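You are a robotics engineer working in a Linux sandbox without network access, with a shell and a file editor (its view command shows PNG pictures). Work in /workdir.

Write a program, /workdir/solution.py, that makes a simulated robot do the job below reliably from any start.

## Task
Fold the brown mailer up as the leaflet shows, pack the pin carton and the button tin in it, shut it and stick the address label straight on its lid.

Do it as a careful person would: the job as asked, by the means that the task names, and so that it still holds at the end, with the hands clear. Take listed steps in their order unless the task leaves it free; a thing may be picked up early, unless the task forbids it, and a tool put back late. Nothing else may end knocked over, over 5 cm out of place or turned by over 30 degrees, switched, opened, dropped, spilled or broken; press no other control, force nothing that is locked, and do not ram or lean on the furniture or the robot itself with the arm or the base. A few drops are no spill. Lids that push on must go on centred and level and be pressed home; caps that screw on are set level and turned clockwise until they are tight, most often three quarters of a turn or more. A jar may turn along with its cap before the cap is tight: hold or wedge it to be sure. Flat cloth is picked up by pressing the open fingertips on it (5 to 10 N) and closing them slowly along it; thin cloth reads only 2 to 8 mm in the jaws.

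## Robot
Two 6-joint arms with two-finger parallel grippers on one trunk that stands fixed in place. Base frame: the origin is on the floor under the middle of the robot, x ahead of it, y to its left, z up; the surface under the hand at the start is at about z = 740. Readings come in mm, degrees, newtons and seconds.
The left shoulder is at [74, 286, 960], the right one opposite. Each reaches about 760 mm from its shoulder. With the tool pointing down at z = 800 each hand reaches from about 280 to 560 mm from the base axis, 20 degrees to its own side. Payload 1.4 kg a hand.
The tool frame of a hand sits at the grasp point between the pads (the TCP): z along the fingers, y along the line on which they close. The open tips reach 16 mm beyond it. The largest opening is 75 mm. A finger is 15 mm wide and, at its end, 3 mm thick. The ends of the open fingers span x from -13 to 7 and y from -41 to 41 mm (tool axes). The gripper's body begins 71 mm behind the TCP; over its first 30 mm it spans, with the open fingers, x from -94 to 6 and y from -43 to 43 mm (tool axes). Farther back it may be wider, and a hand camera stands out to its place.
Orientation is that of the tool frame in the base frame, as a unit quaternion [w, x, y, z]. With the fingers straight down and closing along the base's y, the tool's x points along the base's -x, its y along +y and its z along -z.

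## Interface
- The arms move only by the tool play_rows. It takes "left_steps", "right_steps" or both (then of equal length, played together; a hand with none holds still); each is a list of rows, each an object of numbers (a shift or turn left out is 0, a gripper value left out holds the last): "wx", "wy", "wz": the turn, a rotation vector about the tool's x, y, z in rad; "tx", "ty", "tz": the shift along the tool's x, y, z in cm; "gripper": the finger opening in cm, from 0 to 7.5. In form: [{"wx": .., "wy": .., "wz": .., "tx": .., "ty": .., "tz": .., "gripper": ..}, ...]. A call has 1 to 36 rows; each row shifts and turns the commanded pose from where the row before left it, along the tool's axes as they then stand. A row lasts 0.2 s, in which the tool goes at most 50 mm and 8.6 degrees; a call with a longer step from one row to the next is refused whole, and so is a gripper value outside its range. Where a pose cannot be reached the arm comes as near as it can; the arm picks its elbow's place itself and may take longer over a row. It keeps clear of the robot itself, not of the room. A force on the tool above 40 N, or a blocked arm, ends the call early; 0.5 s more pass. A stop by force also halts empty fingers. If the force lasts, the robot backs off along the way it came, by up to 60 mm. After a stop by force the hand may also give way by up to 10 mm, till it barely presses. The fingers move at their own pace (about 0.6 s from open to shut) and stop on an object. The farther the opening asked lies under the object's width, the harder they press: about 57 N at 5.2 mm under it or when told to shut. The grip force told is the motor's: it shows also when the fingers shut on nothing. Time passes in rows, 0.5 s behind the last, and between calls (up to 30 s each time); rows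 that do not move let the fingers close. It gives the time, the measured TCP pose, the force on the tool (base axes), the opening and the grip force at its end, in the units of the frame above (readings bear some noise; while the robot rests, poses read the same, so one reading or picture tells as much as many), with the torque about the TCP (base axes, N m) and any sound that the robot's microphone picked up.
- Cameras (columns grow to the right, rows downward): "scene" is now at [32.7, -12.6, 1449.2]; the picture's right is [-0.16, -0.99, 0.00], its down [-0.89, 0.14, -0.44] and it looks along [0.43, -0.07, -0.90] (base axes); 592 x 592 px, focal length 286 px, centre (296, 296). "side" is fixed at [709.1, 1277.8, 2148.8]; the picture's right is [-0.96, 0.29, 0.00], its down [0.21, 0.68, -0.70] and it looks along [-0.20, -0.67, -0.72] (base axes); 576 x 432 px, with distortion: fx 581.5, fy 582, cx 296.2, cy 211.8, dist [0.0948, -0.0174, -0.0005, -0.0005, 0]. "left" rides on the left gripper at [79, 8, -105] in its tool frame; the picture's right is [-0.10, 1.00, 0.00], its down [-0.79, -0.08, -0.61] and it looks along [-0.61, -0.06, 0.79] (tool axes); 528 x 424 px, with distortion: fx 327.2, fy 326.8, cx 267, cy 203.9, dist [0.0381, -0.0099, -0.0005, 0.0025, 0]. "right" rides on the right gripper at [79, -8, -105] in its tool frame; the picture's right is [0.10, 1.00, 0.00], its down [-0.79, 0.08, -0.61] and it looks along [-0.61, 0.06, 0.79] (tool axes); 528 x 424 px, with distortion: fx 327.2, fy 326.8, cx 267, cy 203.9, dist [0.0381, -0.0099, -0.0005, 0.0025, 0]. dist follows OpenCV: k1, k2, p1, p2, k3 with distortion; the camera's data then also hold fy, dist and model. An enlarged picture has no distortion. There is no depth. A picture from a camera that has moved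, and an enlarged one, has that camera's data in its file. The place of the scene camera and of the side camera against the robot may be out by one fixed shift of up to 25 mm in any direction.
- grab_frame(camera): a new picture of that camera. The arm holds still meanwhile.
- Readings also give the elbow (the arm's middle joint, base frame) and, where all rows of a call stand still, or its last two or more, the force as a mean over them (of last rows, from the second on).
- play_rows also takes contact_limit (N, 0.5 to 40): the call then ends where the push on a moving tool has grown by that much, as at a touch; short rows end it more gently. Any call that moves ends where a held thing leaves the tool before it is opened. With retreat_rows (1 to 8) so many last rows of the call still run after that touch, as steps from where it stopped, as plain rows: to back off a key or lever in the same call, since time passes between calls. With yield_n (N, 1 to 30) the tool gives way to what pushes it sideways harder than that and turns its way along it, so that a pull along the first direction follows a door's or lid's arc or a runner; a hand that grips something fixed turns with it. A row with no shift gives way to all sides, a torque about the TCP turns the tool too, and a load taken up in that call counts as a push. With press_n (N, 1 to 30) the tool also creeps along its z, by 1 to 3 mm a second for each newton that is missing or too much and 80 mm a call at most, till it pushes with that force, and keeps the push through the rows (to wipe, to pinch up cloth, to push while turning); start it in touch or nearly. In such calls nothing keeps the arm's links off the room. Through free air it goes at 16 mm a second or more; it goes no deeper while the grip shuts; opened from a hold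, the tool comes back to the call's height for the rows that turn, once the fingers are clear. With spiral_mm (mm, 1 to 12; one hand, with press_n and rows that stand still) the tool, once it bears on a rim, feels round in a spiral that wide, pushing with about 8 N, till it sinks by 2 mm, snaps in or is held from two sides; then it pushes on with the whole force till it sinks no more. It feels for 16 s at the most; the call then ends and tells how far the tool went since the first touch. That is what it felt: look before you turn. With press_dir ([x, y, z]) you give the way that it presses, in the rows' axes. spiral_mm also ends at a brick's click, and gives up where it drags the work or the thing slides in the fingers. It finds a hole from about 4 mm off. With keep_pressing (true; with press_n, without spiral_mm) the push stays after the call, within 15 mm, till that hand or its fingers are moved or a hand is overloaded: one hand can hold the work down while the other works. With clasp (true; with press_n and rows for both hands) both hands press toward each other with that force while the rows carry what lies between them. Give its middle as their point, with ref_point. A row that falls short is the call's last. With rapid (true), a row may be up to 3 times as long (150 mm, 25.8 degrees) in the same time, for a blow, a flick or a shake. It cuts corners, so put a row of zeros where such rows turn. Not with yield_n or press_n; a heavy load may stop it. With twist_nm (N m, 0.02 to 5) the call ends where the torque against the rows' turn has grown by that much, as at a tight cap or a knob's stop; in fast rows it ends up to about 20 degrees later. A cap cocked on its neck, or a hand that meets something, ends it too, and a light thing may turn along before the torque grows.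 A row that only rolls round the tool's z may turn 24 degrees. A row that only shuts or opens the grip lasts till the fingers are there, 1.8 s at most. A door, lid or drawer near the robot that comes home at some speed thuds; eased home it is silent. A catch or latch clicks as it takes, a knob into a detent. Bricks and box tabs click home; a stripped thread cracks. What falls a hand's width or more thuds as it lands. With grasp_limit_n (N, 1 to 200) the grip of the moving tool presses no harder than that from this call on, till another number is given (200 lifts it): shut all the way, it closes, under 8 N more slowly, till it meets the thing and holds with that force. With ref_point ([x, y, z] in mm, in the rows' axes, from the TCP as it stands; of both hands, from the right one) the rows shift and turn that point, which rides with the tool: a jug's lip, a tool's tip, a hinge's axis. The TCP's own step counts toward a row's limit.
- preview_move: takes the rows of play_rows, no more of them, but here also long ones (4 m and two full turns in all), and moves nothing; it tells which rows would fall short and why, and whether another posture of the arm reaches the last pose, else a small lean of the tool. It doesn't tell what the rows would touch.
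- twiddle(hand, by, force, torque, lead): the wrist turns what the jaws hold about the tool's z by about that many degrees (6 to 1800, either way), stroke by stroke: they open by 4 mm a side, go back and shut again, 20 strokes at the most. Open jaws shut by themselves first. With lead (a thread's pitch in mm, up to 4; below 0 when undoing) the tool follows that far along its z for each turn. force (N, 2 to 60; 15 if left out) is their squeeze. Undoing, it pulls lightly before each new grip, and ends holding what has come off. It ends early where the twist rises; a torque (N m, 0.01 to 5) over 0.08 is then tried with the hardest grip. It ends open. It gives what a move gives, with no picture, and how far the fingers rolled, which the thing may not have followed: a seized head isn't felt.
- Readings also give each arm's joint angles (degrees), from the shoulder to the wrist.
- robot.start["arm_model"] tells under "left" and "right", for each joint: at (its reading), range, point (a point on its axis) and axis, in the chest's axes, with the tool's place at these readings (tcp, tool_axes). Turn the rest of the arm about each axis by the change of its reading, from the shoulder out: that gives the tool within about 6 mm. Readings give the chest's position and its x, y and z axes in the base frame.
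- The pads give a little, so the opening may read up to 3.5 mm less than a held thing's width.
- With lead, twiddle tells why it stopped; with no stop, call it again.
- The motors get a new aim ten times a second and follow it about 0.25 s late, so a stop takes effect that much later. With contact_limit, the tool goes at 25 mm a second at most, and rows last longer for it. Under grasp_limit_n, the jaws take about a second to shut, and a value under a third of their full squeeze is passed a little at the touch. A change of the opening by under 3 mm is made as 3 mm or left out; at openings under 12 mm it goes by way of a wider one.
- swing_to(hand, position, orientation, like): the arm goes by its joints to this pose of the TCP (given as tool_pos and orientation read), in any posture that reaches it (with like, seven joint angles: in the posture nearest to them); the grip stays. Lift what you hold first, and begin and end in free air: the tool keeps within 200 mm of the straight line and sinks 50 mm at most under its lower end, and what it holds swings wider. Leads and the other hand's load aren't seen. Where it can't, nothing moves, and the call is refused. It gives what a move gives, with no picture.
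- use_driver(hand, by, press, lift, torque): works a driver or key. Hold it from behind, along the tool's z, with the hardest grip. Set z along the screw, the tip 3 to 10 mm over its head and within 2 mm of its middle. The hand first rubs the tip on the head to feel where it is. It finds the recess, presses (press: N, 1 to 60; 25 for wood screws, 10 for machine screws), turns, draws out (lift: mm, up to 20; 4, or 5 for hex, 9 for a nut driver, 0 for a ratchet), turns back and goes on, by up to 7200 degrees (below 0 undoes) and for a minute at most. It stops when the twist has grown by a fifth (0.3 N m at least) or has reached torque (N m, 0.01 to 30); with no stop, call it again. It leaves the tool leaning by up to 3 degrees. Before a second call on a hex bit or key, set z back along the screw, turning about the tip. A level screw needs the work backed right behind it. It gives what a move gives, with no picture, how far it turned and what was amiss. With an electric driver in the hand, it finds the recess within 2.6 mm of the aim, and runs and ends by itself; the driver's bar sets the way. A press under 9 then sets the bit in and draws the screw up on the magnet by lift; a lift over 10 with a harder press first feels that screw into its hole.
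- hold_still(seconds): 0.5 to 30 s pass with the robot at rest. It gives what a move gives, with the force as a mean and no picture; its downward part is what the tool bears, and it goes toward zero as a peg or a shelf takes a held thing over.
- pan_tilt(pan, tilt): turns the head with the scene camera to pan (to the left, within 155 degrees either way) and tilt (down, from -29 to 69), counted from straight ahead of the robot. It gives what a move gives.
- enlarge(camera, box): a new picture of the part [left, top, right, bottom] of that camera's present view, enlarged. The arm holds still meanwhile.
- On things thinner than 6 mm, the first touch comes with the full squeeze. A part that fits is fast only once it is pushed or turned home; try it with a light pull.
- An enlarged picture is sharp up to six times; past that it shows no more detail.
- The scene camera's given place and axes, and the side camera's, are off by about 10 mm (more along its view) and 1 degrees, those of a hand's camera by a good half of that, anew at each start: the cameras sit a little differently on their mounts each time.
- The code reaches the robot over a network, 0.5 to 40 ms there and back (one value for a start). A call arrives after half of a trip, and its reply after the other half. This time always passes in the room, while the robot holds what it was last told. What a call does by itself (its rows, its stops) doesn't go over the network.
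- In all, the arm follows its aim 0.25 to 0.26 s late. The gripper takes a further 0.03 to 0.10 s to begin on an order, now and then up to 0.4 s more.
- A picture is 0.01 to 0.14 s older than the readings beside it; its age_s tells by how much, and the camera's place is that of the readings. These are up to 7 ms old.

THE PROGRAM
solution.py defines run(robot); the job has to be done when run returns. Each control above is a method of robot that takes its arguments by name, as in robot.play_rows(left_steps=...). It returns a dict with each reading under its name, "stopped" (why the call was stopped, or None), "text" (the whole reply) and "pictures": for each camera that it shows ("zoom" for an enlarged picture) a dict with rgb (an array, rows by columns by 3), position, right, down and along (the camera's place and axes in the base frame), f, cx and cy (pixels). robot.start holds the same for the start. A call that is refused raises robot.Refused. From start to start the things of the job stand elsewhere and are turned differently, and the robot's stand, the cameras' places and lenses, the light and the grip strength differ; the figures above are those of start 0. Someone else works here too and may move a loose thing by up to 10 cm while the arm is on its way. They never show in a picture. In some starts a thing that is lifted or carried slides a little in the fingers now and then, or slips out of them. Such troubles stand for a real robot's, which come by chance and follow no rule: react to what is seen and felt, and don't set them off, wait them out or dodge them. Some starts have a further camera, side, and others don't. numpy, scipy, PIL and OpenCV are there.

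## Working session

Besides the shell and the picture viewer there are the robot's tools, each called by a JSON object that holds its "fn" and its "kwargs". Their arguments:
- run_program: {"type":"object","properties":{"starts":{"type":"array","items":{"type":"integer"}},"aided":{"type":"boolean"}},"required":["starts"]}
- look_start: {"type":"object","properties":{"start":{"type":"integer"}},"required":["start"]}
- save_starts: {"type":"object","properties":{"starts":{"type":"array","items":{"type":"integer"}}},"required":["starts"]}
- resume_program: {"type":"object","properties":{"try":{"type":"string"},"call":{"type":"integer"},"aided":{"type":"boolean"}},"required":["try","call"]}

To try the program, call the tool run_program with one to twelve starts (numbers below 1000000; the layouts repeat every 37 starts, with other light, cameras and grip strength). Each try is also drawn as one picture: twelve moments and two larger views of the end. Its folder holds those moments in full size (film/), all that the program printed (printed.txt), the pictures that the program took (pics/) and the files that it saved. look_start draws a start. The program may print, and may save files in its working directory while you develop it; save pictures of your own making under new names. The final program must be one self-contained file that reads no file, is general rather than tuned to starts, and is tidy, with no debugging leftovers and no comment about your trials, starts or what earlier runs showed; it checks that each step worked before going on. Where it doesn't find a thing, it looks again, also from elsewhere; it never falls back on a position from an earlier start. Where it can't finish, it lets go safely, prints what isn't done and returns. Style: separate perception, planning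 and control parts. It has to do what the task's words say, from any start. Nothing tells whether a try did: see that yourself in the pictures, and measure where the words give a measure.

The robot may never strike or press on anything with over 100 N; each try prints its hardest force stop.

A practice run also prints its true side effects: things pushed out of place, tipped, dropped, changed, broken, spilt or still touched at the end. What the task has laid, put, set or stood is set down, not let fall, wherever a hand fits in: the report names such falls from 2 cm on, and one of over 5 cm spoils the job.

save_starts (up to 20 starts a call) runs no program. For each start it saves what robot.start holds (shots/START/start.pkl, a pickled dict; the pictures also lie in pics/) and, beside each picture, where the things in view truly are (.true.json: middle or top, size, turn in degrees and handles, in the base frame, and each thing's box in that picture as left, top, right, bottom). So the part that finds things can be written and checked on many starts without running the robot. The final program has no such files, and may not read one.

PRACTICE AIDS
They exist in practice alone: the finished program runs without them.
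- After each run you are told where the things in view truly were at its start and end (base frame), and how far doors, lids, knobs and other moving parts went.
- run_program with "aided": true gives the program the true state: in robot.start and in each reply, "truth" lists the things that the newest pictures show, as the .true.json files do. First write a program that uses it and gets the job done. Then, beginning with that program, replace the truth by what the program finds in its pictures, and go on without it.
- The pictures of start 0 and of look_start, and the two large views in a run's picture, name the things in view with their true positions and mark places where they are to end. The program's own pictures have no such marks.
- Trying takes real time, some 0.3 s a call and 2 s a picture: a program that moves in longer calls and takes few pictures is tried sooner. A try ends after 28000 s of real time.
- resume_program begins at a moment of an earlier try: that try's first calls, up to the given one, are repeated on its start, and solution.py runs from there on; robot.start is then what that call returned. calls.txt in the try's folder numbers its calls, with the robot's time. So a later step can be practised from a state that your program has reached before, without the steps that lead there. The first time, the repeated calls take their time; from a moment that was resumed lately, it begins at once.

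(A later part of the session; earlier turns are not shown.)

```bash
cd /workdir && cat src/e_strokes.py
```

```text
# =========================================================================== planning: the strokes

# Where along its crease, and how far out, a flat flap has a free edge.
EDGES = {"front": list(product((-65, -35, 35, 65), [57.6])), "back": [(-102, 55.5), (102, 55.5)]}
# Where along its crease and how far out a raised flap can be pinched, with the hand's heading and pitch.
EAR_GRIPS = [(x, 38, heading, pitch) for x, heading in ((-124, 0), (124, 180)) for pitch in (46, 50, 53)]
GRIPS = {"front": [(x, 32 + pitch / 5, heading, pitch) for x, heading, pitch in product((-52, -30, 0, 30, 52), (0, 180), (0, 22, 35, 45))] + EAR_GRIPS,
         **dict.fromkeys(("innerL", "innerR"), list(product([0], [32], (0, 180), (0, 25, 45))))}


def sprung_back(degrees):
    """What a crease keeps of a fold at which it was held for some seconds."""
    return max(0, 0.62 * (degrees - 14))


def lowest_corner(pitch, y=0.0):
    """Point of a fingertip that touches first."""
    return TIP + [np.clip(pitch, -6.5, 6.5), y, 0]


def over_flap(degrees, radius, x=0.0):
    """Point of a crease's frame that lies on the flap when it is folded that far."""
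    return np.array([x, radius * cosd(degrees), radius * sind(degrees)])


def presses(mailer, within, force=18):
    """Ways to hold the mailer down with the fingertips; it turns the less the nearer to its middle they are."""
    spots = mirrored([(50, -15), (50, 15), (128, -25), (128, 0), (128, 25), (180, 0)]) + [(0, y) for y in (-70, 0, 80, 150)]
    blank, strokes = Mailer(mailer.place), []
    for (x, y), heading, pitch in product(spots, range(0, 360, 20), (8, 22, 36)):
        R, tip = attitude(heading, pitch), lowest_corner(pitch)
        if abs(x) < within and blank.distances(np.array([x, y, 0]))[mailer.flat].min() <= 0:
            def at(z, back=0):
                return tool_at(np.array([x, y, z]) - back * R[:, 2], R, tip)
            above, on = Step(at(25, 50), 0, 25), Step(at(1), 0, 5)
            strokes.append(Stroke([above, Step(at(14), 0, 20), on, on._replace(force=-force * EZ, foot=tip)],
                                  [on, Step(at(12), 0, 8), above], [x, y, 0], (), -np.hypot(x, y) / 3))
    return roomy(strokes, mailer, 6)


def side_grips(mailer, held=None):
    """Ways to hold the mailer by a finished side wall, in another shape if that is given."""
    strokes, held = [], held or mailer
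    for (letter, x), heading, pitch in product((("L", -89.9), ("R", 89.9)), (90, -90), (0, 15, 28, 40)):
        if mailer.side_is_home(letter):
            R = attitude(heading, pitch)
            above, on = (tool_at(np.array([x, -10, 34]) - back * R[:, 2], R) for back in (85, 0))
            tipped = held.folded("base") @ on
            foot = apply(inverse(tipped), [93.3 * np.sign(held["heel"]), 0, 0])
            strokes.append(Stroke([Step(above, 36), Step(on, 36, exact=True), Step(on, 0, wait=0.2),
                                   Step(tipped, 0, force=-4 * EZ, foot=foot, shape=held)],
                                  [Step(on, 0), Step(on, 36, wait=0.2), Step(above, 36)], (), side_panels(letter), 10))
    return roomy(strokes, mailer)


def rim_presses(mailer):
    """Ways to hold the mailer down by the top of a side wall, clear of the lid's wings."""
    strokes = []
    for (letter, x), heading, pitch, lean in product((("L", -89), ("R", 89)), (90, -90), (0, 15, 30, 42), (17, 23)):
        R = turn(EY, lean * np.sign(x)) @ attitude(heading, pitch)
        above, near, on = (Step(tool_at(np.array([x, -18, z]) - back * R[:, 2], R, lowest_corner(pitch)), 0)
                           for z, back in ((70, 60), (66, 0), (60, 0)))
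        work = [above, near._replace(exact=True), on._replace(pace=3), on._replace(pace=5, force=-10 * EZ)]
        strokes.append(Stroke(work, [on._replace(pace=5), near, above], [x, -18, 0], side_panels(letter), -lean))
    return roomy(strokes, mailer.but(lid=60), 1)


def with_holds(mailer, strokes, within=150):
    """The strokes, and the ways in which the other hand can hold the mailer without meeting what they fold."""
    def room(step, shape):
        balls, moved = Arm.hand_balls(step.pose[None], step.opening)[0], gap(shape.frames, mailer.frames)[1] > 0.01
        return np.min(shape.distances(balls)[moved] - Arm.RADII[:len(balls)], initial=500)

    shapes = {step.shape for stroke in strokes[:1] for step in stroke.steps if step.shape}
    holds = side_grips(mailer) + presses(mailer, within)
    return strokes, [hold for hold in holds if all(room(hold.work[-1], shape) > 8 for shape in shapes)]


def firm_spots(mailer):
    """The mailer with its low sides pressed flat, and the points at which it can then be pressed on."""
    low = [name for letter in "LR" if mailer.slope("inner" + letter) < 16 for name in side_panels(letter)[:3]]
    mailer = mailer.but(**dict.fromkeys(low, 0))
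    half = [(62, 0), (122, 0), (182, 0), (115, -80), (115, 80), (45, -80), (45, 100), (100, 170), (40, 235)]
    spots = np.c_[mirrored(half), np.ones(2 * len(half))]
    return mailer, spots[mailer.distances(spots)[mailer.flat].min(0) < 2]


def hovering(poses):
    return frame(25 * EZ) @ poses @ frame(-50 * EZ)


def dragging(poses, force=9):
    """The stroke of one of two hands that slide the mailer; all but the last three steps of its leave are the slide."""
    def at(pose, pull=0):
        return Step(pose, 0, 5 + 6 * np.any(pull), force=force * (TABLE_FRICTION * pull - EZ), foot=lowest_corner(90))
    pulls = unit(np.gradient(poses[:, :3] @ np.r_[TIP, 1], axis=0))
    work = [Step(hovering(poses[0]), 0), Step(frame(14 * EZ) @ poses[0], 0, 20), Step(poses[0], 0, 5), at(poses[0])]
    slide = [at(pose, pull) for pose, pull in zip(poses, pulls)] + [at(poses[-1])]
    return Stroke(work, slide + [Step(frame(6 * EZ) @ poses[-1], 0, 8), Step(hovering(poses[-1]), 0, 25)])


def lid_holds(mailer):
    """Ways to hold the shut mailer under two fingertips."""
    strokes = []
    for heading, pitch in product(range(0, 360, 20), (7, 22, 36)):
        above, near, on = (Step(tool_at(z * EZ, attitude(heading, pitch), lowest_corner(pitch)), 64, pace)
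                           for z, pace in ((115, 15), (68, 15), (58, 4)))
        strokes.append(Stroke([above, near, on, on._replace(force=-7 * EZ)], [on, above], (), ["lid"]))
    return strokes


def handles(mailer):
    """Ways in which one hand can take hold of the mailer to move it."""
    if mailer["lid"] > 85:
        return lid_holds(mailer)
    return wall_holds(mailer, mailer.but(front=max(mailer["front"], 86))) if mailer["front"] > 60 else []


def towing(grip, moves):
    """The stroke of a hand that takes hold of the mailer and leads it through some moves."""
    held = grip.work[-1]._replace(pace=10)
    poses = moves @ held.pose
    if held.opening:
        pulls = TABLE_FRICTION * norm(held.force) * unit(np.gradient(poses[:, :3, 3], axis=0))
        tow = [held._replace(pose=pose, force=held.force + pull) for pose, pull in zip(poses, pulls)]
    else:
        tow = [held._replace(pose=frame(1.5 * EZ) @ pose, force=None) for pose in poses]
    return Stroke(grip.work + tow, [step._replace(pose=moves[-1] @ step.pose) for step in grip.leave])


def lifts(mailer, name, tops=(58, 50, 42, 34)):
    """Ways to raise a low flap: one fingertip stands at its crease, the other takes its edge, and the hand rolls."""
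    C, now = mailer.crease(name), max(mailer[name], 0)
    if name == "back":
        tops = [min(68, 74 - now)]  # with a low back wall the lid's weight would tip the mailer
    else:
        tops = [top for top in tops if sprung_back(now + top) > now + 3]
    strokes = []
    for (x, length), heading, pitch, top in product(EDGES[name], (0, 180), (0, 10, 18), tops):
        span, inner = length * cosd(now) + 2, -cosd(heading) / 2
        if name == "back" and x * inner > 0:
            x += np.sign(x) * 0.6 * now  # a finger widens upward, and must not meet the lid

        def at(roll, z, opening, y=-3):
            R = turn(EX, roll) @ attitude(heading, pitch)
            return C @ tool_at(np.array([x, y, z]), R, lowest_corner(pitch, inner * opening))

        def rolled(roll, press, squeeze, wait=0, share=1):
            return Step(at(roll, 1.4, span), span - 12, 6, wait, squeeze, -press * C[:3, :3] @ [0, 0.1, 1],
                        lowest_corner(pitch, inner * span * share), shape=mailer.but(**{name: now + roll + 3}))
        wide, loose, kept = span + 9, min(75, span + 16), mailer.but(**{name: sprung_back(now + top + 4)})
        work = [Step(at(-2.8, 60, wide, -6), wide), Step(at(-2.8, 6, wide, -6), wide, 20, exact=True),
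                Step(at(-2.8, 1, wide, -6), wide, 3), rolled(-2.8, 20, 14, 0, 0.7)._replace(opening=wide),
                rolled(-2.8, 20, 14, 0.6, 0.7), rolled(0, 18, 14), rolled(3, 17, 14), rolled(min(top - 5, 28), 17, 14),
                rolled((top + min(top, 28)) / 2, 17, 8), rolled(top, 16, 8, 7)]
        rest = max(0, kept[name] - now - 3)
        leave = [rolled(rest, 12, 8), rolled(rest, 4, 200, 0.6)._replace(opening=loose, pose=at(rest, 1.4, loose)),
                 Step(at(rest, 25, loose), loose, 8, shape=kept), Step(at(0, 75, loose), loose, 20, shape=kept)]
        if name == "back":  # a pat on the side wall, in case the mailer has tipped onto its lid
            leave += [Step(at(0, z, 0, -40), 0, pace, shape=kept) for z, pace in ((70, 20), (0, 9), (10, 4), (70, 20))]
        strokes.append(Stroke(work, leave, apply(C, [x, -3, 0]), hanging_on(name), top - pitch / 2))
    return roomy(strokes, mailer)


def front_folds(mailer, tops=(59, 52, 45)):
    """Ways to fold the half raised front wall over: upright fingers shut on it, and the hand rolls."""
    C, strokes = mailer.crease("front"), []
    for x, heading, pitch, top in product((-60, -25, 25, 60), (0, 180), (0, 12, 24), tops):
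        def at(roll, z, opening, y=0, **options):
            tip = lowest_corner(pitch, -cosd(heading) * opening / 2)
            return Step(C @ frame(x * EX, turn(EX, roll)) @ tool_at(np.array([0, y, z]), attitude(heading, pitch), tip), opening, **options)

        def rolled(roll, **options):
            press = np.interp(roll, [0, 45, 59], [1, 3, 7])
            return at(roll, 15, 0, force=-press * EZ, shape=mailer.but(front=90 + roll), **options)
        wide, kept = min(75, 58 * cosd(mailer["front"]) + 24), mailer.but(front=sprung_back(90 + top))
        work = [at(0, 75, wide, -10), at(0, 15, wide, -10, exact=True), at(0, 15, 0, pace=3, wait=0.4, shape=mailer.but(front=90)),
                rolled(top / 2), rolled(top, wait=9)]
        leave = [rolled(top / 2), rolled(0), at(0, 15, 34, -8, shape=kept, wait=0.4), at(0, 75, 34, -8, shape=kept)]
        strokes.append(Stroke(work, leave, apply(C, [x, -3, 0]), hanging_on("front"), 2 * top - pitch / 4))
    return roomy(strokes, mailer)


def pats(mailer):
    """Ways to set the base of a mailer that has tipped onto its lid down again."""
    level, strokes = mailer.but(rear=0), []
    for x, heading, pitch in product((-175, 175), range(0, 360, 30), (8, 25)):
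        high, low = (Step(tool_at(np.array([x, 12, z]), attitude(heading, pitch), lowest_corner(pitch)), 0, 8, shape=level) for z in (75, 0))
        strokes.append(Stroke([high, low._replace(wait=1.5)], [high], [x, 12, 0]))
    return roomy(strokes, mailer, 6)


def gripped(mailer, name):
    """The mailer once a flap is between shut fingers, which cannot lie as low as the flap can."""
    return mailer.but(**{name: mailer[name] + max(0, 33 - mailer.slope(name))})


def pinches(mailer, name, course, way_back, wait=0, press=0):
    """Ways to take a flap by its faces and to lead the mailer through the shapes of a course and of the way back."""
    first = gripped(mailer, name)
    under = 57 * sind(first[name] - mailer[name]) + np.interp(first.slope(name), [33, 70], [7, 12]) + 2 * abs(mailer["heel"])
    nearest = ((under + 3) * cosd(first.slope(name)) + 1 - first.crease(name)[2, 3]) / sind(first.slope(name))
    reach = 90 if any(abs(mailer[each]) > 15 for each in hanging_on(name)[1:] if "ear" in each) else 140
    strokes = []
    for x, radius, heading, pitch in (grip for grip in GRIPS[name] if abs(grip[0]) < reach):
        radius = max(radius, nearest + 7 * sind(pitch))

        def at(shape, opening, back=0, **options):
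            angle = shape[name]
            R = turn(EX, angle - 90) @ attitude(heading, pitch)
            spot = over_flap(angle, radius, x) + over_flap(angle + 90, max(0, opening / 2 - under)) - back * R[:, 2]
            return Step(shape.crease(name) @ tool_at(spot, R), opening, shape=shape, **options)
        work = [at(first, under + 16, 70)._replace(shape=mailer), at(first, under + 16, exact=True), at(first, 0, wait=0.2)]
        work += [at(shape, 0, force=-press * EZ if press else None) for shape in course]
        work[-1] = work[-1]._replace(wait=wait)
        if course[-1]["heel"]:
            work[-1] = work[-1]._replace(foot=apply(inverse(work[-1].pose), [93.3 * np.sign(course[-1]["heel"]), -54, 0]))
        leave = [at(shape, 0) for shape in way_back]
        leave += [leave[-1]._replace(opening=26, wait=0.2), leave[-1]._replace(opening=30, pose=leave[-1].pose @ frame(-70 * EZ))]
        strokes.append(Stroke(work, leave, (), hanging_on(name) if abs(x) > 90 else [name]))
    return roomy(strokes, mailer)


def wall_pushes(mailer, name, top):
    """Ways to push a lifted wall over with the shut fingertips; the back wall is at first pushed by a wing.

    To stay upright a wall has to be pressed well past the angle at which its ears meet the side walls.
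    """
    now, kept = mailer[name], min(max(sprung_back(top), mailer[name] + 6), 88)
    rising = np.r_[np.arange(now, min(top, 136), 14), [angle for angle in (137, 144) if angle < top], top]
    angles = np.r_[rising, np.arange(min(top - 12, 137), kept, -14), kept]
    shapes, C, last = [mailer.but(**{name: angle}) for angle in angles], mailer.crease(name), len(rising) - 1
    normals = np.array([C[:3, :3] @ over_flap(angle + 90, 1) for angle in angles])
    forces = np.outer(np.interp(angles, [134, 144, 152], [0, 11, 21]), -EZ)
    over, strokes = np.interp(angles, [92, 134], [0, 1]), []
    ends = (-40, 40) if name == "back" else (-68, -24, 24, 68)
    for end, heading, lean, twist in product(ends, range(0, 360, 15), (45, 58, 72), range(0, 360, 30)):
        start = np.array([110 * np.sign(end), 108] if name == "back" else [end, 47])
        spots = [apply(C, over_flap(angle, out, x)) for angle, (x, out) in
                 zip(angles, start + np.outer(over, [end, 47] - start))]
        R = attitude(heading, lean + over * (14 - lean)) @ turn(EZ, twist)
        if normals[0] @ R[0, :, 2] < -0.52:
            continue
        depths = [sunk(tool_at(spot, each), shape, hanging_on(name), normal)
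                  for spot, each, shape, normal in zip(spots, R, shapes, normals)]

        def at(i, off=0, back=0, **options):
            spot = spots[i] - (depths[i] + off) * normals[i] - back * R[i, :, 2]
< truncated lines 251-308 >
...           leave = [at(i) for i in range(last + 1, len(shapes) - 1)] + [at(-1, 7), at(-1, 9, 70)]
            strokes.append(Stroke(work, leave, (), hanging_on(name), top / 2 - swing / 10))
    return roomy(strokes, mailer, 6)


def ear_pushes(mailer, name):
    """Ways to turn an ear in, wholly or by half. Pushed high up, it would bend its wall in and jam on the card below."""
    def low(step):
        balls, radii = Arm.hand_balls(step.pose[None], 0)[0, Arm.FINGERS], Arm.RADII[Arm.FINGERS]
        return (step.shape.distances(balls)[among([name])][0] > radii)[balls[:, 2] > 34].all()
    spot = (-12 * np.sign(mailer.crease(name)[2, 0]), 37)
    strokes = [stroke for top in (145, 90) if top > mailer[name] + 60 for stroke in pushes(mailer, name, top, spot, top / 24, 7)]
    return with_holds(mailer, [stroke for stroke in strokes
                               if all(low(step) for step in stroke.work if 5 < step.shape[name] < 50)])


def roll_overs(mailer, letter):
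    """Ways to roll a raised side over the ears and to press it home, while the other hand keeps the front upright.

    The leading fingertip rides on the inner wall; the trailing one comes to lie outside the outer wall.
    """
    holds, mailer = wall_holds(mailer, mailer.but(front=91)), mailer.but(front=91)
    side, (outer, top, inner) = 1 if letter == "R" else -1, side_panels(letter)[:3]
    now, curl = mailer[outer], mailer[top] + mailer[inner]

    def riding(upright, curled, roll, off=CARD / 2, out=190):
        more = max(0, curled - curl)
        bend = min(90, mailer[top] + 0.7 * more)
        shape = mailer.but(**{outer: upright, top: bend, inner: curl + more - bend})
        x, _, z = apply(shape.folded(inner), [side * out, 0, -off]) * [side, 1, 1]
        opening = (4 - (x - 93.3) * sind(upright) + z * cosd(upright)) / sind(upright + roll)
        return x, z, roll, np.clip(opening, 45, 70), shape

    def scooping(upright, radius, roll, off):
        _, x, z = over_flap(upright, radius) + over_flap(upright - 90, off) + over_flap(180 - roll, 75)
        return 93.3 + x, z, roll, 75, mailer.but(**{outer: upright})

    if curl < 78:
        way = [riding(now, 0, 40, 40, 225), riding(now, 0, 40, 18), riding(now + 8, curl + 22, 40),
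               riding(75, curl + 22, 40), riding(90, curl + 28, 38), riding(90, max(80, curl + 28), 33)]
    else:
        roll = np.clip(90 - now, 30, 55)
        way = [scooping(now, 115, roll, 8), scooping(now, 36, roll, 7), scooping(72, 46, 38, 1), scooping(90, 44, 38, 2)]
    way.append(riding(90, max(115, curl + 10), 20, out=196))
    way += [(x, z, 0, opening, mailer.but(**{outer: 90, top: 90, inner: angle}))
            for x, z, opening, angle in ((62, 26, 35, 52), (63, 8, 33, 66))]
    home, strokes = mailer.but(**{outer: 90, top: 90, inner: 90}), []
    for pitch in (26, 34, 42):
        def at(x, z, roll, opening, shape=home, press=0, **options):
            R = attitude(90, pitch, side * roll)
            tip = lowest_corner(pitch, side * opening / 2)
            return Step(tool_at(np.array([side * x, -4, z]), R, tip), opening, force=-press * EZ, foot=tip, shape=shape,
                        **options)
        work = [at(*way[0]), at(*way[1], exact=True)] + [at(*row, pace=8) for row in way[2:-1]] + [at(*way[-1], pace=8, wait=3)]
        work.append(at(86.9, 12, 0, 6, pace=5, wait=0.2))
        for snug in (8, 8.5, 7.5):  # sliding down the double wall draws the tabs into their slots
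            work += [at(81.9, 12, 0, 16, wait=0.2), at(81.9, 16, 0, 16), at(89.9 - snug / 2, 16, 0, snug, wait=0.2),
                     at(89.9 - snug / 2, 14, 0, snug, press=27, pace=8), at(89.9 - snug / 2, 6, 0, snug)]
        leave = [at(79.9, 10, 0, 20, wait=0.2), at(58, 16, 0, 60), at(52, 85, 0, 75)]
        strokes.append(Stroke(work, leave, [side * 85, 0, 0], side_panels(letter)))
    return roomy(strokes, mailer), holds


def astride_lid(shape, side, pitch, spot, opening, back=0, **options):
    """A step in which the fingers lie astride the lid's side; spot is between their tips, against the right wing's crease."""
    R = turn(EX, -90) @ attitude(90 + 90 * side, pitch)
    point = (np.array(spot) + 82.3 * EX) * [side, 1, 1] - back * R[:, 2]
    return Step(shape.folded("lid") @ tool_at(point, R, TIP - 5 * EX), opening, shape=shape, **options)


def wing_folds(mailer, letter):
    """Ways to lay a wing flat on the lid: one fingertip leads it round, the other stays behind the lid, and they shut."""
    name, side = "wing" + letter, 1 if letter == "R" else -1
    over, flat, kept = (mailer.but(**{name: angle}) for angle in (120, 171, 103))
    strokes = []
    for pitch, y in product((58, 64, 70, 76), (149, 157)):
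        def at(shape, off=0, back=0, **options):
            angle, early = shape[name], np.interp(shape[name], [60, 130], [1, 0])
            _, x, z = over_flap(angle, 24 + 11 * early) + over_flap(angle - 90, off + CARD / 2) - max(0, 4 * cosd(angle)) * EZ
            behind = max(np.interp(angle, [80, 110], [7, CARD / 2]) + off / 3, 14 - z)
            return astride_lid(shape, side, pitch, (x, y + 18 * early, (z - behind) / 2), z + behind, back, **options)
        work = [at(mailer, 12, 60), at(mailer, 12, exact=True), at(mailer, pace=5)]
        work += [at(shape, pace=5, force=shape.folded(name)[:3, 2] * np.interp(shape[name], [50, 120, 140], [4.2, 1.8, 0]))
                 for shape in mailer.towards(over, 6) + over.towards(flat, 2)]
        work.append(at(flat, wait=6)._replace(opening=0))
        leave = [at(shape, pace=8) for shape in flat.towards(kept, 4)] + [at(kept, 8), at(kept, 12, 60)]
        strokes.append(Stroke(work, leave, (), [name, "lid"]))
    return roomy(strokes, mailer, 1)


def lid_grips(mailer, letter):
    """Ways to hold the upright lid, and by it the mailer, at one side; if the wing is in the way, ways to hold a wall."""
    name, side, strokes = "wing" + letter, 1 if letter == "R" else -1, []
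    if mailer[name] > 45:
        return side_grips(mailer)
    ahead = 49 * sind(max(0, mailer[name]))
    for pitch, y in product((50, 58, 66), (150, 165)):
        def at(opening, back=0, **options):
            share = min(opening, 1)
            return astride_lid(mailer, side, pitch, (-20, y, share * ahead / 2), opening + share * ahead, back, **options)
        strokes.append(Stroke([at(36, 95), at(36, exact=True), at(0, wait=0.4)], [at(30, wait=0.4), at(30, 95)], (), [name, "lid"]))
    return roomy(strokes, mailer)


def tuck_folds(mailer, top):
    """Ways to push the tuck flap over while the other hand keeps the lid upright."""
    firm = 5.5 if mailer["tuck"] < 15 else 2.5
    strokes = [stroke for x in (-45, 45) for stroke in pushes(mailer, "tuck", top, (x, 37), 7, firm=firm)]
    return strokes, lid_grips(mailer, "L") + lid_grips(mailer, "R")


def tuck_ins(mailer):
    """Ways to lower the lid astride its front crease; the leading fingertip guides the tuck flap behind the front wall.

    The trailing fingertip first loads the lid's spring, so that the lid does not give way when the flap is bent.
    """
    lid, tuck, strokes = mailer["lid"], mailer["tuck"], []
    for heading, pitch in product((0, 180), (10, 25, 40, 50)):
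        def step(shape, spot, finger, opening, roll=0, pace=5, **options):
            tip = lowest_corner(pitch, -finger * cosd(heading) * opening / 2)
            R = turn(EX, roll) @ attitude(heading, pitch)
            return Step(tool_at(spot + 10 * cosd(heading) * EX, R, tip), opening, pace, foot=tip, shape=shape, **options)

        def lowering(lid, off=0, up=0, **options):
            shape = mailer.but(lid=lid)
            spot = apply(shape.folded("lid"), [0, 199, -CARD / 2]) + off * EY + up * EZ
            return step(shape, spot, -1, 75, pace=8, **options)

        def guiding(lid, tuck, radius, **options):
            shape, roll = mailer.but(lid=lid, tuck=tuck), np.interp(lid, [40, 60], [0, 8])
            spot = apply(shape.folded("tuck"), [0, 216.6 + radius, -CARD / 2])
            force = shape.folded("tuck")[:3, 2] * (tuck - mailer["tuck"]) / 20
            return step(shape, spot, 1, min(75, (radius * sind(tuck) + CARD) / cosd(lid - roll)), roll, 4, force=force, **options)
        work = [lowering(lid, 6, 60), lowering(lid, 6, exact=True)] + [lowering(angle) for angle in np.linspace(lid, 52, 4)]
        work += [guiding(54, angle, 41) for angle in np.linspace(tuck, 104, 4)]
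        work += [guiding(55, 112, 37, wait=0.6), guiding(63, 112, 30), guiding(73, 110, 21, wait=0.6)]
        on = step(mailer.but(lid=91, tuck=88), np.array([0, -24, 58]), -1, 50, 15, 6)
        work += [on, on._replace(force=-10 * EZ, wait=4)]
        leave = [on, on._replace(opening=75, wait=0.4), on._replace(opening=75, pose=frame(70 * EZ) @ on.pose)]
        strokes.append(Stroke(work, leave, [0, -30, 0], ["lid", "tuck"]))
    return roomy(strokes, mailer), rim_presses(mailer)


def lid_presses(mailer):
    """Ways to press the lid home."""
    shut, strokes = mailer.but(lid=91, tuck=89), []
    for heading, pitch in product(range(0, 360, 30), (10, 25)):
        def at(shape, up=0, **options):
            spot = apply(shape.folded("lid"), [0, 200, -CARD / 2]) + up * EZ
            return Step(tool_at(spot, attitude(heading, pitch), lowest_corner(pitch)), 0, 6, shape=shape, **options)
        work = [at(mailer, 60), at(mailer, 10)] + [at(shape) for shape in mailer.towards(shut, 3)]
        strokes.append(Stroke(work + [at(shut, force=-14 * EZ, wait=8)], [at(shut), at(shut, 70)], [0, -34, 0], ["lid"]))
    return roomy(strokes, mailer)


def item_grip(pitch, heading=0):
    """Tool frame, against an item's middle, in which the fingers lie against its long sides."""
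    return tool_at(np.array([-5 * cosd(heading), 0, -4.5]), attitude(heading, pitch), lowest_corner(pitch))


def item_picks(mailer, item, pitch, squeeze):
    """Ways to pick an item up such that the hand fits between the mailer's front and its lid."""
    strokes, T = [], inverse(mailer.base) @ item.T
    for heading in (0, 180):
        def at(up, opening, **options):
            return Step(frame(up * EZ) @ T @ item_grip(pitch, heading), opening, **options)
        work = [at(60, 75), at(24, 75, exact=True), at(0, 75, pace=6), at(0, 0, squeeze=squeeze, wait=1.6)]
        strokes.append(Stroke(work, [at(22, 0, squeeze=squeeze, pace=6)]))
    return strokes


def item_drops(mailer, grip, width, squeeze, x):
    """Ways to set a held item down lengthwise on the mailer's floor."""
    strokes = []
    for yaw in (90, -90):
        def at(up, opening=0, aside=0, **options):
            spot = [x - aside * np.sign(x), 2.5 - max(0, up - 70) / 2, CARD / 2 + ITEM_HEIGHT / 2 + up]
            return Step(frame(spot, turn(EZ, yaw)) @ grip, opening or width, squeeze=squeeze, **options)
        work = [at(95), at(66, exact=True), at(10, pace=8), at(-1, pace=3)]
        strokes.append(Stroke(work, [at(0, width + 7, 1, wait=0.6), at(24, width + 7, 1, pace=6), at(95, width + 7, 8)], [x, 0, 0],
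                              side_panels("R" if x > 0 else "L")))
    return roomy(strokes, mailer)


def item_slides(mailer, item, shift):
    """Ways to slide an item over the table under two fingertips."""
    strokes, T = [], inverse(mailer.base)
    for heading, pitch in product(range(0, 360, 30), (7, 25, 42)):
        def at(share, up, press=0, pull=0, pace=8):
            tip, force = lowest_corner(pitch), press * (pull * unit(shift) - EZ)
            pose = tool_at(item.T[:3, 3] + share * shift + (ITEM_HEIGHT / 2 + up) * EZ, attitude(heading, pitch), tip)
            return Step(T @ pose, 24, pace, force=T[:3, :3] @ force, foot=tip)
        work = [at(0, 50), at(0, 8)._replace(exact=True), at(0, 0, 4, pace=3), at(0, 0, 4, 0.5), at(1, 0, 4, 0.5), at(1, 0, 4)]
        strokes.append(Stroke(work, [at(1, 0), at(1, 50)]))
    return strokes


LABEL_FREE = 73  # how far the label stands out of the fingers
LABEL_GRIPS = list(product((0, -15, 15, -30, 30, -45, 45), (1, -1)))  # degrees off the label's length, and which finger is on top


def label_grip(along, up, dip, swing, flip):
    """Tool frame, against the flat label, that holds its near end dipping towards the far end."""
    return tool_at(np.array([18 * sind(swing), along, up]), turn(EX, -dip) @ turn(EZ, swing) @ np.c_[flip * EX, -flip * EZ, EY])


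def peeled(length, dip, *grip):
    """Tool frame at which so much of the label is off what it sticks to."""
    return label_grip(LABEL[1] / 2 - LABEL_FREE + length * (1 - cosd(dip)), length * sind(dip), dip, *grip)


def label_picks(mailer, label, grip):
    """Ways to take the label by the end that stands out of its feeder, and to peel it off."""
    strokes, T = [], inverse(mailer.base) @ label
    for dip in (20, 32, 44, 54, 62):
        def at(length, opening, back=0, **options):
            return Step(T @ peeled(length, dip, *grip) @ frame(-back * EZ), opening, **options)
        work = [at(0, 30, 45), at(0, 30, 18, exact=True), at(0, 30, pace=5, exact=True), at(0, 0, wait=1.2)]
        strokes.append(Stroke(work, [at(length, 0, pace=4) for length in (80, 110)], merit=-abs(dip - 35) / 2))
    return strokes


def label_seat(mailer):
    """Frame of the label on the lid, as on the leaflet."""
    return mailer.folded("lid") @ frame([20, 165.5, -CARD / 2], turn(EX, 180))


def label_lays(mailer, grip, askew=np.eye(4)):
    """Ways to roll the label onto the lid from its far end on; askew is how the tool sits off the meant grip."""
    strokes = []
    for dip in (24, 32, 40):
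        def at(pose, opening=0, shift=(0, 0, 0), **options):
            return Step(label_seat(mailer) @ frame(shift) @ pose @ askew @ frame(-grip[1] * opening / 2 * EY), opening, **options)
        first = label_grip(LABEL[1] / 2 - LABEL_FREE * cosd(dip + 6), LABEL_FREE * sind(dip + 6), dip, *grip)
        work = [at(first, shift=40 * EZ), at(first, shift=7 * EZ, exact=True), at(first, pace=2)]
        work += [at(peeled(length, dip, *grip), pace=4) for length in (60, 35, 14)]
        leave = [at(peeled(14, dip, *grip), 14, (0, -back, up), pace=pace, wait=wait)
                 for back, up, pace, wait in ((0, 0, 2, 0.8), (24, 0, 2, 0), (50, 30, 8, 0))]
        strokes.append(Stroke(work, leave, (), ["lid"], -dip / 2 - abs(grip[0]) / 2))
    return strokes


def label_dabs(mailer, spots):
    """Ways to press the label on at some spots, one after the other."""
    strokes = []
    for heading, pitch in product(range(0, 360, 20), (15, 30, 45)):
        def at(spot, up, **options):
            pose = tool_at(apply(label_seat(mailer), [*spot, up]), attitude(heading, pitch), lowest_corner(pitch))
            return Step(pose, 0, 6, **options)
        work = [at(spots[0], 50)]
        for spot in spots:
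            work += [at(spot, 8), at(spot, 0), at(spot, 0, force=-7 * EZ, wait=0.2), at(spot, 0), at(spot, 8)]
        strokes.append(Stroke(work[:-2], work[-2:] + [at(spots[-1], 50)], (), ["lid"]))
    return strokes
```

```bash
cd /workdir && cat src/b_model.py; cat dev/tr.sh; cat exp/s1.py
```

```text
# =========================================================================== the things of the job

TABLE = 740.0
TABLE_FRICTION = 0.62
CARD = 2.8
CREASE_SPRING = 0.0115  # N mm for each degree and each mm of a crease's length
ITEM_HEIGHT = 17.0
ITEMS = {"pin carton": (90, 52), "button tin": (80, 50)}
LABEL = (60, 85)
FEEDER_HEIGHT = 75.0


def mirrored(half):
    return half + [(-x, y) for x, y in reversed(half)]


def blank_panels():
    """The flat blank, x to its right and y to its back: name -> (parent, point on the crease, outward, outline)."""
    panels = {
        "base": (None, (0, 0), (0, 1), mirrored([(93.3, -54), (93.3, 54)])),
        "front": ("base", (0, -54), (0, -1),
                  mirrored([(3, -101), (8, -104), (11, -111.6), (89.9, -111.6), (89.9, -54)])),
        "back": ("base", (0, 54), (0, 1), mirrored([(89.9, 54), (89.9, 112)])),
        "lid": ("back", (0, 112), (0, 1), mirrored([(82.3, 112), (82.3, 216.6)])),
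        "tuck": ("lid", (0, 216.6), (0, 1),
                 mirrored([(77.5, 216.6), (77.5, 247), (75.7, 256), (70.5, 263.5), (63, 267.5), (55, 268.7)])),
    }
    ear = [(89.9, 57.6), (137, 57.6), (140.3, 61), (140.3, 95), (115, 108.7), (89.9, 110.2)]
    for letter, s in (("R", 1), ("L", -1)):
        sided = {
            "outer": ("base", (93.3, 0), [(93.3, -55.6), (151.2, -55.6), (151.2, 55.6), (93.3, 55.6)]),
            "top": ("outer" + letter, (151.2, 0), [(151.2, -51.5), (158.1, -51.3), (158.1, 51.3), (151.2, 51.5)]),
            "inner": ("top" + letter, (158.1, 0), [(158.1, -51.3), (215.2, -49), (215.2, 49), (158.1, 51.3)]),
            "back_ear": ("back", (89.9, 83), ear),
            "front_ear": ("front", (89.9, -83), [(x, -y) for x, y in reversed(ear)]),
            "wing": ("lid", (82.3, 164), [(82.3, 115.5), (92, 117.1), (100, 121.1), (108, 127.3), (118, 138.6),
                                          (131.4, 158), (131.4, 193.3), (82.3, 210.6)]),
        }
        for name, (parent, (x, y), outline) in sided.items():
            panels[name + letter] = (parent, (s * x, y), (s, 0), [(s * a, b) for a, b in outline][::s])
    return {name: (parent, np.r_[point, 0.0], np.r_[outward, 0.0], np.c_[outline, np.zeros(len(outline))])
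            for name, (parent, point, outward, outline) in panels.items()}


PANELS = blank_panels()
HULLS = {name: outline[cv2.convexHull(outline[:, :2].astype(np.float32), returnPoints=False).ravel()]
         for name, (_, _, _, outline) in PANELS.items()}
BOUNDS = np.stack([np.pad(bounds(hull), ((12 - len(hull), 0), (0, 0)), "edge") for hull in HULLS.values()], 1)


def among(names):
    """For each panel, whether it is one of the names."""
    return np.array([name in names for name in PANELS])


def hanging_on(name):
    """A panel and all that turn with it."""
    return [name] + [each for child in PANELS if PANELS[child][0] == name for each in hanging_on(child)]


def crease_length(name):
    _, _, outward, outline = PANELS[name]
    return np.ptp(outline @ np.cross(outward, EZ))


def side_panels(letter):
    return [name + letter for name in ("outer", "top", "inner", "front_ear", "back_ear")]


class Mailer:
    """Where the mailer lies (x, y, yaw) and how far each crease is folded (degrees).

    Beside the creases, heel is how far the base is tipped to its right, and rear how far to its back.
    """

    def __init__(self, place, **folds):
        self.place = np.array(place, float)
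        self.folds = {**dict.fromkeys([*PANELS, "heel", "rear"], 0.0), **folds}
        self.base = level_frame(self.place, TABLE + CARD / 2)
        self.known = {"base": about(93.3 * np.sign(self["heel"]) * EX, EY, self["heel"]) @ about(54 * EY, -EX, self["rear"])}

    def __getitem__(self, name):
        return self.folds[name]

    def but(self, place=None, **folds):
        return Mailer(self.place if place is None else place, **{**self.folds, **folds})

    def towards(self, other, count):
        """Shapes that lead in equal steps to another one."""
        return [self.but(**{name: self[name] + (other[name] - self[name]) * (i + 1) / count for name in self.folds})
                for i in range(count)]

    def slope(self, name):
        """Degrees between a panel and the table."""
        return np.degrees(np.arccos(np.clip(self.folded(name)[2, 2], -1, 1)))

    def folded(self, name):
        """Frame that takes a panel's points from the flat blank to where they are against the base."""
        if name not in self.known:
            parent, point, outward, _ = PANELS[name]
            self.known[name] = self.folded(parent) @ about(point, [outward[1], -outward[0], 0], self[name])
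        return self.known[name]

    def crease(self, name):
        """Frame on a panel's crease, against the base: x along it, y where the panel lies unfolded, z inward."""
        parent, point, outward, _ = PANELS[name]
        return self.folded(parent) @ frame(point, np.c_[[outward[1], -outward[0], 0], outward, EZ])

    @cached_property
    def frames(self):
        return np.array([self.folded(name) for name in PANELS])

    @cached_property
    def planes(self):
        return np.einsum("kpi,pij->kpj", BOUNDS, np.linalg.inv(self.frames))

    @cached_property
    def own_corners(self):
        return np.vstack([apply(self.folded(name), hull) for name, hull in HULLS.items()])

    @property
    def corners(self):
        return apply(self.base, self.own_corners)

    @cached_property
    def flat(self):
        """For each panel, whether it lies on the table."""
        return np.array([abs(hull @ T[2, :3] + T[2, 3]).max() < 8 for T, hull in zip(self.frames, HULLS.values())])

    def distances(self, points):
        """For each panel, how far points that are given against the base lie from it."""
        return outside(self.planes, CARD, points)

    def distance(self, points):
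        return self.distances(apply(inverse(self.base), points)).min(0)

    def side_is_home(self, letter):
        return self["outer" + letter] > 80 and self["top" + letter] + self["inner" + letter] > 168

    def holds(self, item):
        corners = apply(inverse(self.base) @ item.T, item.outline)
        return (np.abs(corners) < [90, 58, 45]).all()


class World:
    """What is known of the table and of the things on it."""

    def __init__(self):
        self.mailer = self.label = None
        self.things = {"leaflet": Prism(frame([800, 0, 890]), rectangle(340, 900), 300)}
        self.edge = np.array([1, 0, -330.0])

    def on_table(self, points):
        """How far points lie behind the table's near edge."""
        return points[..., :2] @ self.edge[:2] + self.edge[2]
#!/bin/bash
awk -v a=$2 -v b=$3 '{n=$1+0; if(n>0)c=n} c>=a && c<=b' /workdir/runs/$1/trace.txt | grep -v '^[0-9]* t=[0-9]* B=[^a-z]*$' | cut -c1-190
QUIET=True
def main(j,spy):
    if not STATE: j.lookout.calibrate()
    if j.world.label is None: j.lookout.survey(); say('edge',j.world.edge,'leaf',j.world.things['leaflet'].T[:3,3]); j.lookout.look()
    if max(j.mailer['front'],j.mailer['back'])<5: j.lay_out()
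    j.raise_walls(); j.turn_ears()
    j.close_side('L'); j.close_side('R')
    if 'button tin' in j.world.things: j.pack('button tin',34,12)
    if 'pin carton' in j.world.things: j.pack('pin carton',-32,6)
    j.lookout.look()
    [j.fold_tuck(),j.fold_wings()]
    j.shut_lid()
    j.stick_label(); spy.pic('l'); print(apply(inverse(tm().base),true('address label')[:3,3]),spy.tr['address label']['yaw']-spy.mailer().place[2])
    j.lookout.look()
```

```bash
cd /workdir && sed -n 249,310p src/e_strokes.py; grep '^#' runs/119_start5/trace.txt | tail -30 | cut -c1-260
```

```text
        def at(i, off=0, back=0, **options):
            spot = spots[i] - (depths[i] + off) * normals[i] - back * R[i, :, 2]
            force = forces[i] + (angles[i] > now and not off) * normals[i] * 90 / norm(spots[i][1:] - C[1:3, 3])
            return Step(tool_at(spot, R[i]), 0, 10, force=force, shape=shapes[i], **options)
        if max(depths) < 17:
            work = [at(0, 8, 55), at(0, 8, exact=True)] + [at(i) for i in range(last)] + [at(last, wait=7)]
            leave = [at(i) for i in range(last + 1, len(angles) - 1)] + [at(-1, 8), at(-1, 14, 55)]
            strokes.append(Stroke(work, leave, apply(C, [end, 0, 0]), hanging_on(name), -max(depths)))
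    return with_holds(mailer, roomy(strokes, mailer, 6), 200 if name == "back" else 150)


def sunk(pose, mailer, names, normal):
    """How far the shut fingers at a pose have to be drawn back against the normal to lie outside some panels."""
    balls, radii, panels = Arm.hand_balls(pose[None], 0)[0, Arm.FINGERS], Arm.RADII[Arm.FINGERS], among(names)
    sides = mailer.planes[:-1, panels]
    under = (sides[..., :3] @ balls.T + sides[..., 3:]).max(0) < radii
    return np.max((balls - mailer.frames[panels, None, :3, 3]) @ normal + radii + CARD / 2, where=under, initial=0)


def wall_holds(mailer, held):
    """Ways to hold the mailer in a shape by a finished side wall, or else by its front wall."""
    kept = mailer.but(front=max(mailer["front"], 86))
    return side_grips(mailer, held) + pinches(mailer, "front", mailer.towards(held, 2), [kept], press=5)


def side_lifts(mailer, letter):
    """Ways to draw an outer wall up by its inner wall, which the other hand tips off the table."""
    outer, inner, far = "outer" + letter, "inner" + letter, "outer" + "LR".replace(letter, "")
    held = mailer.but(front=91, heel=8 if letter == "L" else -8, **{far: max(mailer[far], 8)})
    up, kept = (held.but(**{outer: angle, "top" + letter: min(held["top" + letter], 4), inner: 4}) for angle in (90, sprung_back(90)))
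    strokes = pinches(held, inner, gripped(held, inner).towards(up, 8), up.towards(kept, 3), 3)
    return strokes, wall_holds(mailer, held)


def pushes(mailer, name, top, spot, wait, arch=0, firm=0):
    """Ways to push a flap over with the shut fingertips at a spot (along its crease, out).

    Midway they rise by arch, and push by firm (N) harder than the crease's spring asks.
    """
    folded, kept = mailer.but(**{name: top}), mailer.but(**{name: sprung_back(top) - top / 14})
    shapes, last = [mailer] + mailer.towards(folded, 8) + folded.towards(kept, 3), 8
    creases, angles = np.array([shape.crease(name) for shape in shapes]), np.array([shape[name] for shape in shapes])
    normals = np.array([C[:3, :3] @ over_flap(angle + 90, 1) for C, angle in zip(creases, angles)])
    rests = [max(angles[0], sprung_back(angle)) for angle in np.maximum.accumulate(angles)]
    forces = normals * CREASE_SPRING * crease_length(name) * np.maximum(angles - rests, 0)[:, None] / spot[1]
    forces[:last] += normals[:last] * firm * np.interp(angles[:last], [0, 50, top], [0.6, 1, 0])[:, None]
    points = np.array([apply(C, over_flap(angle, spot[1], spot[0])) for C, angle in zip(creases, angles)])
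    points[:last, 2] += arch * np.interp(angles[:last], [0, 30, 60, 130], [0, 0.7, 1, 0])
    shares, strokes = (angles - angles[0]) / (top - angles[0]), []
    for heading, lean, swing, twist in product(range(0, 360, 18), (25, 40, 55), (0, 30, 55), range(0, 360, 40)):
        R = turn(creases[0, :3, 0], swing * shares) @ attitude(heading, lean) @ turn(EZ, twist)
        facing = np.einsum("nij,ni->nj", R, normals)

        def at(i, off=0, rise=0, **options):
            off += CARD / 2 + np.abs(facing[i]) @ [6.5, 3, 0]
            pose = tool_at(points[i] - off * normals[i] + rise * (EZ - R[i, :, 2]) / 2, R[i])
            return Step(pose, 0, force=forces[i], shape=shapes[i], **options)
        if facing[0, 2] > -0.4 and facing[last, 2] > 0:
            work = [at(0, 20, 70), at(0, 20, exact=True)] + [at(i) for i in range(last)] + [at(last, wait=wait)]
            leave = [at(i) for i in range(last + 1, len(shapes) - 1)] + [at(-1, 7), at(-1, 9, 70)]
            strokes.append(Stroke(work, leave, (), hanging_on(name), top / 2 - swing / 10))
    return roomy(strokes, mailer, 6)
#81 t=170    
#96 t=213 [ 351. -117.   13.]   
#110 t=259 [333. -34. -67.]   
#124 t=300 [384.  -4. -68.]   
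#143 t=358  back=6  
#162 t=414 [381.  -6. -71.] back=35  
#178 t=464  front=8  
#194 t=514  front=27  
#212 t=566  front=46  
#226 t=602 [372. -11. -75.] front=80  
#240 t=652  back=50  
#254 t=691 [392.  57. -99.] back=44  
#271 t=747 [ 364.   64. -108.] back=63  
#288 t=805  front=68 back=94 beR=-33 beL=-33  
#304 t=852  beR=48  
#319 t=905  back=84 beR=85  
#333 t=938 [434.  -0. -89.] front=80  
#350 t=990  front=73 feR=84  
#365 t=1020 [414. -22. -79.] front=80  
#382 t=1072  beL=48  
#399 t=1124  back=78 beL=86  
#416 t=1176  front=73 feL=86  
#434 t=1225  front=80 oL=44  
#451 t=1275  back=92  
#486 t=1361 [414. -26. -76.] back=82 oL=51 tL=37 iL=69 wL=8  
#503 t=1414  back=87  
#537 t=1498 [411. -27. -75.]   
#565 t=1574 [408. -28. -74.]   
#598 t=1648    
#625 t=1722    
```

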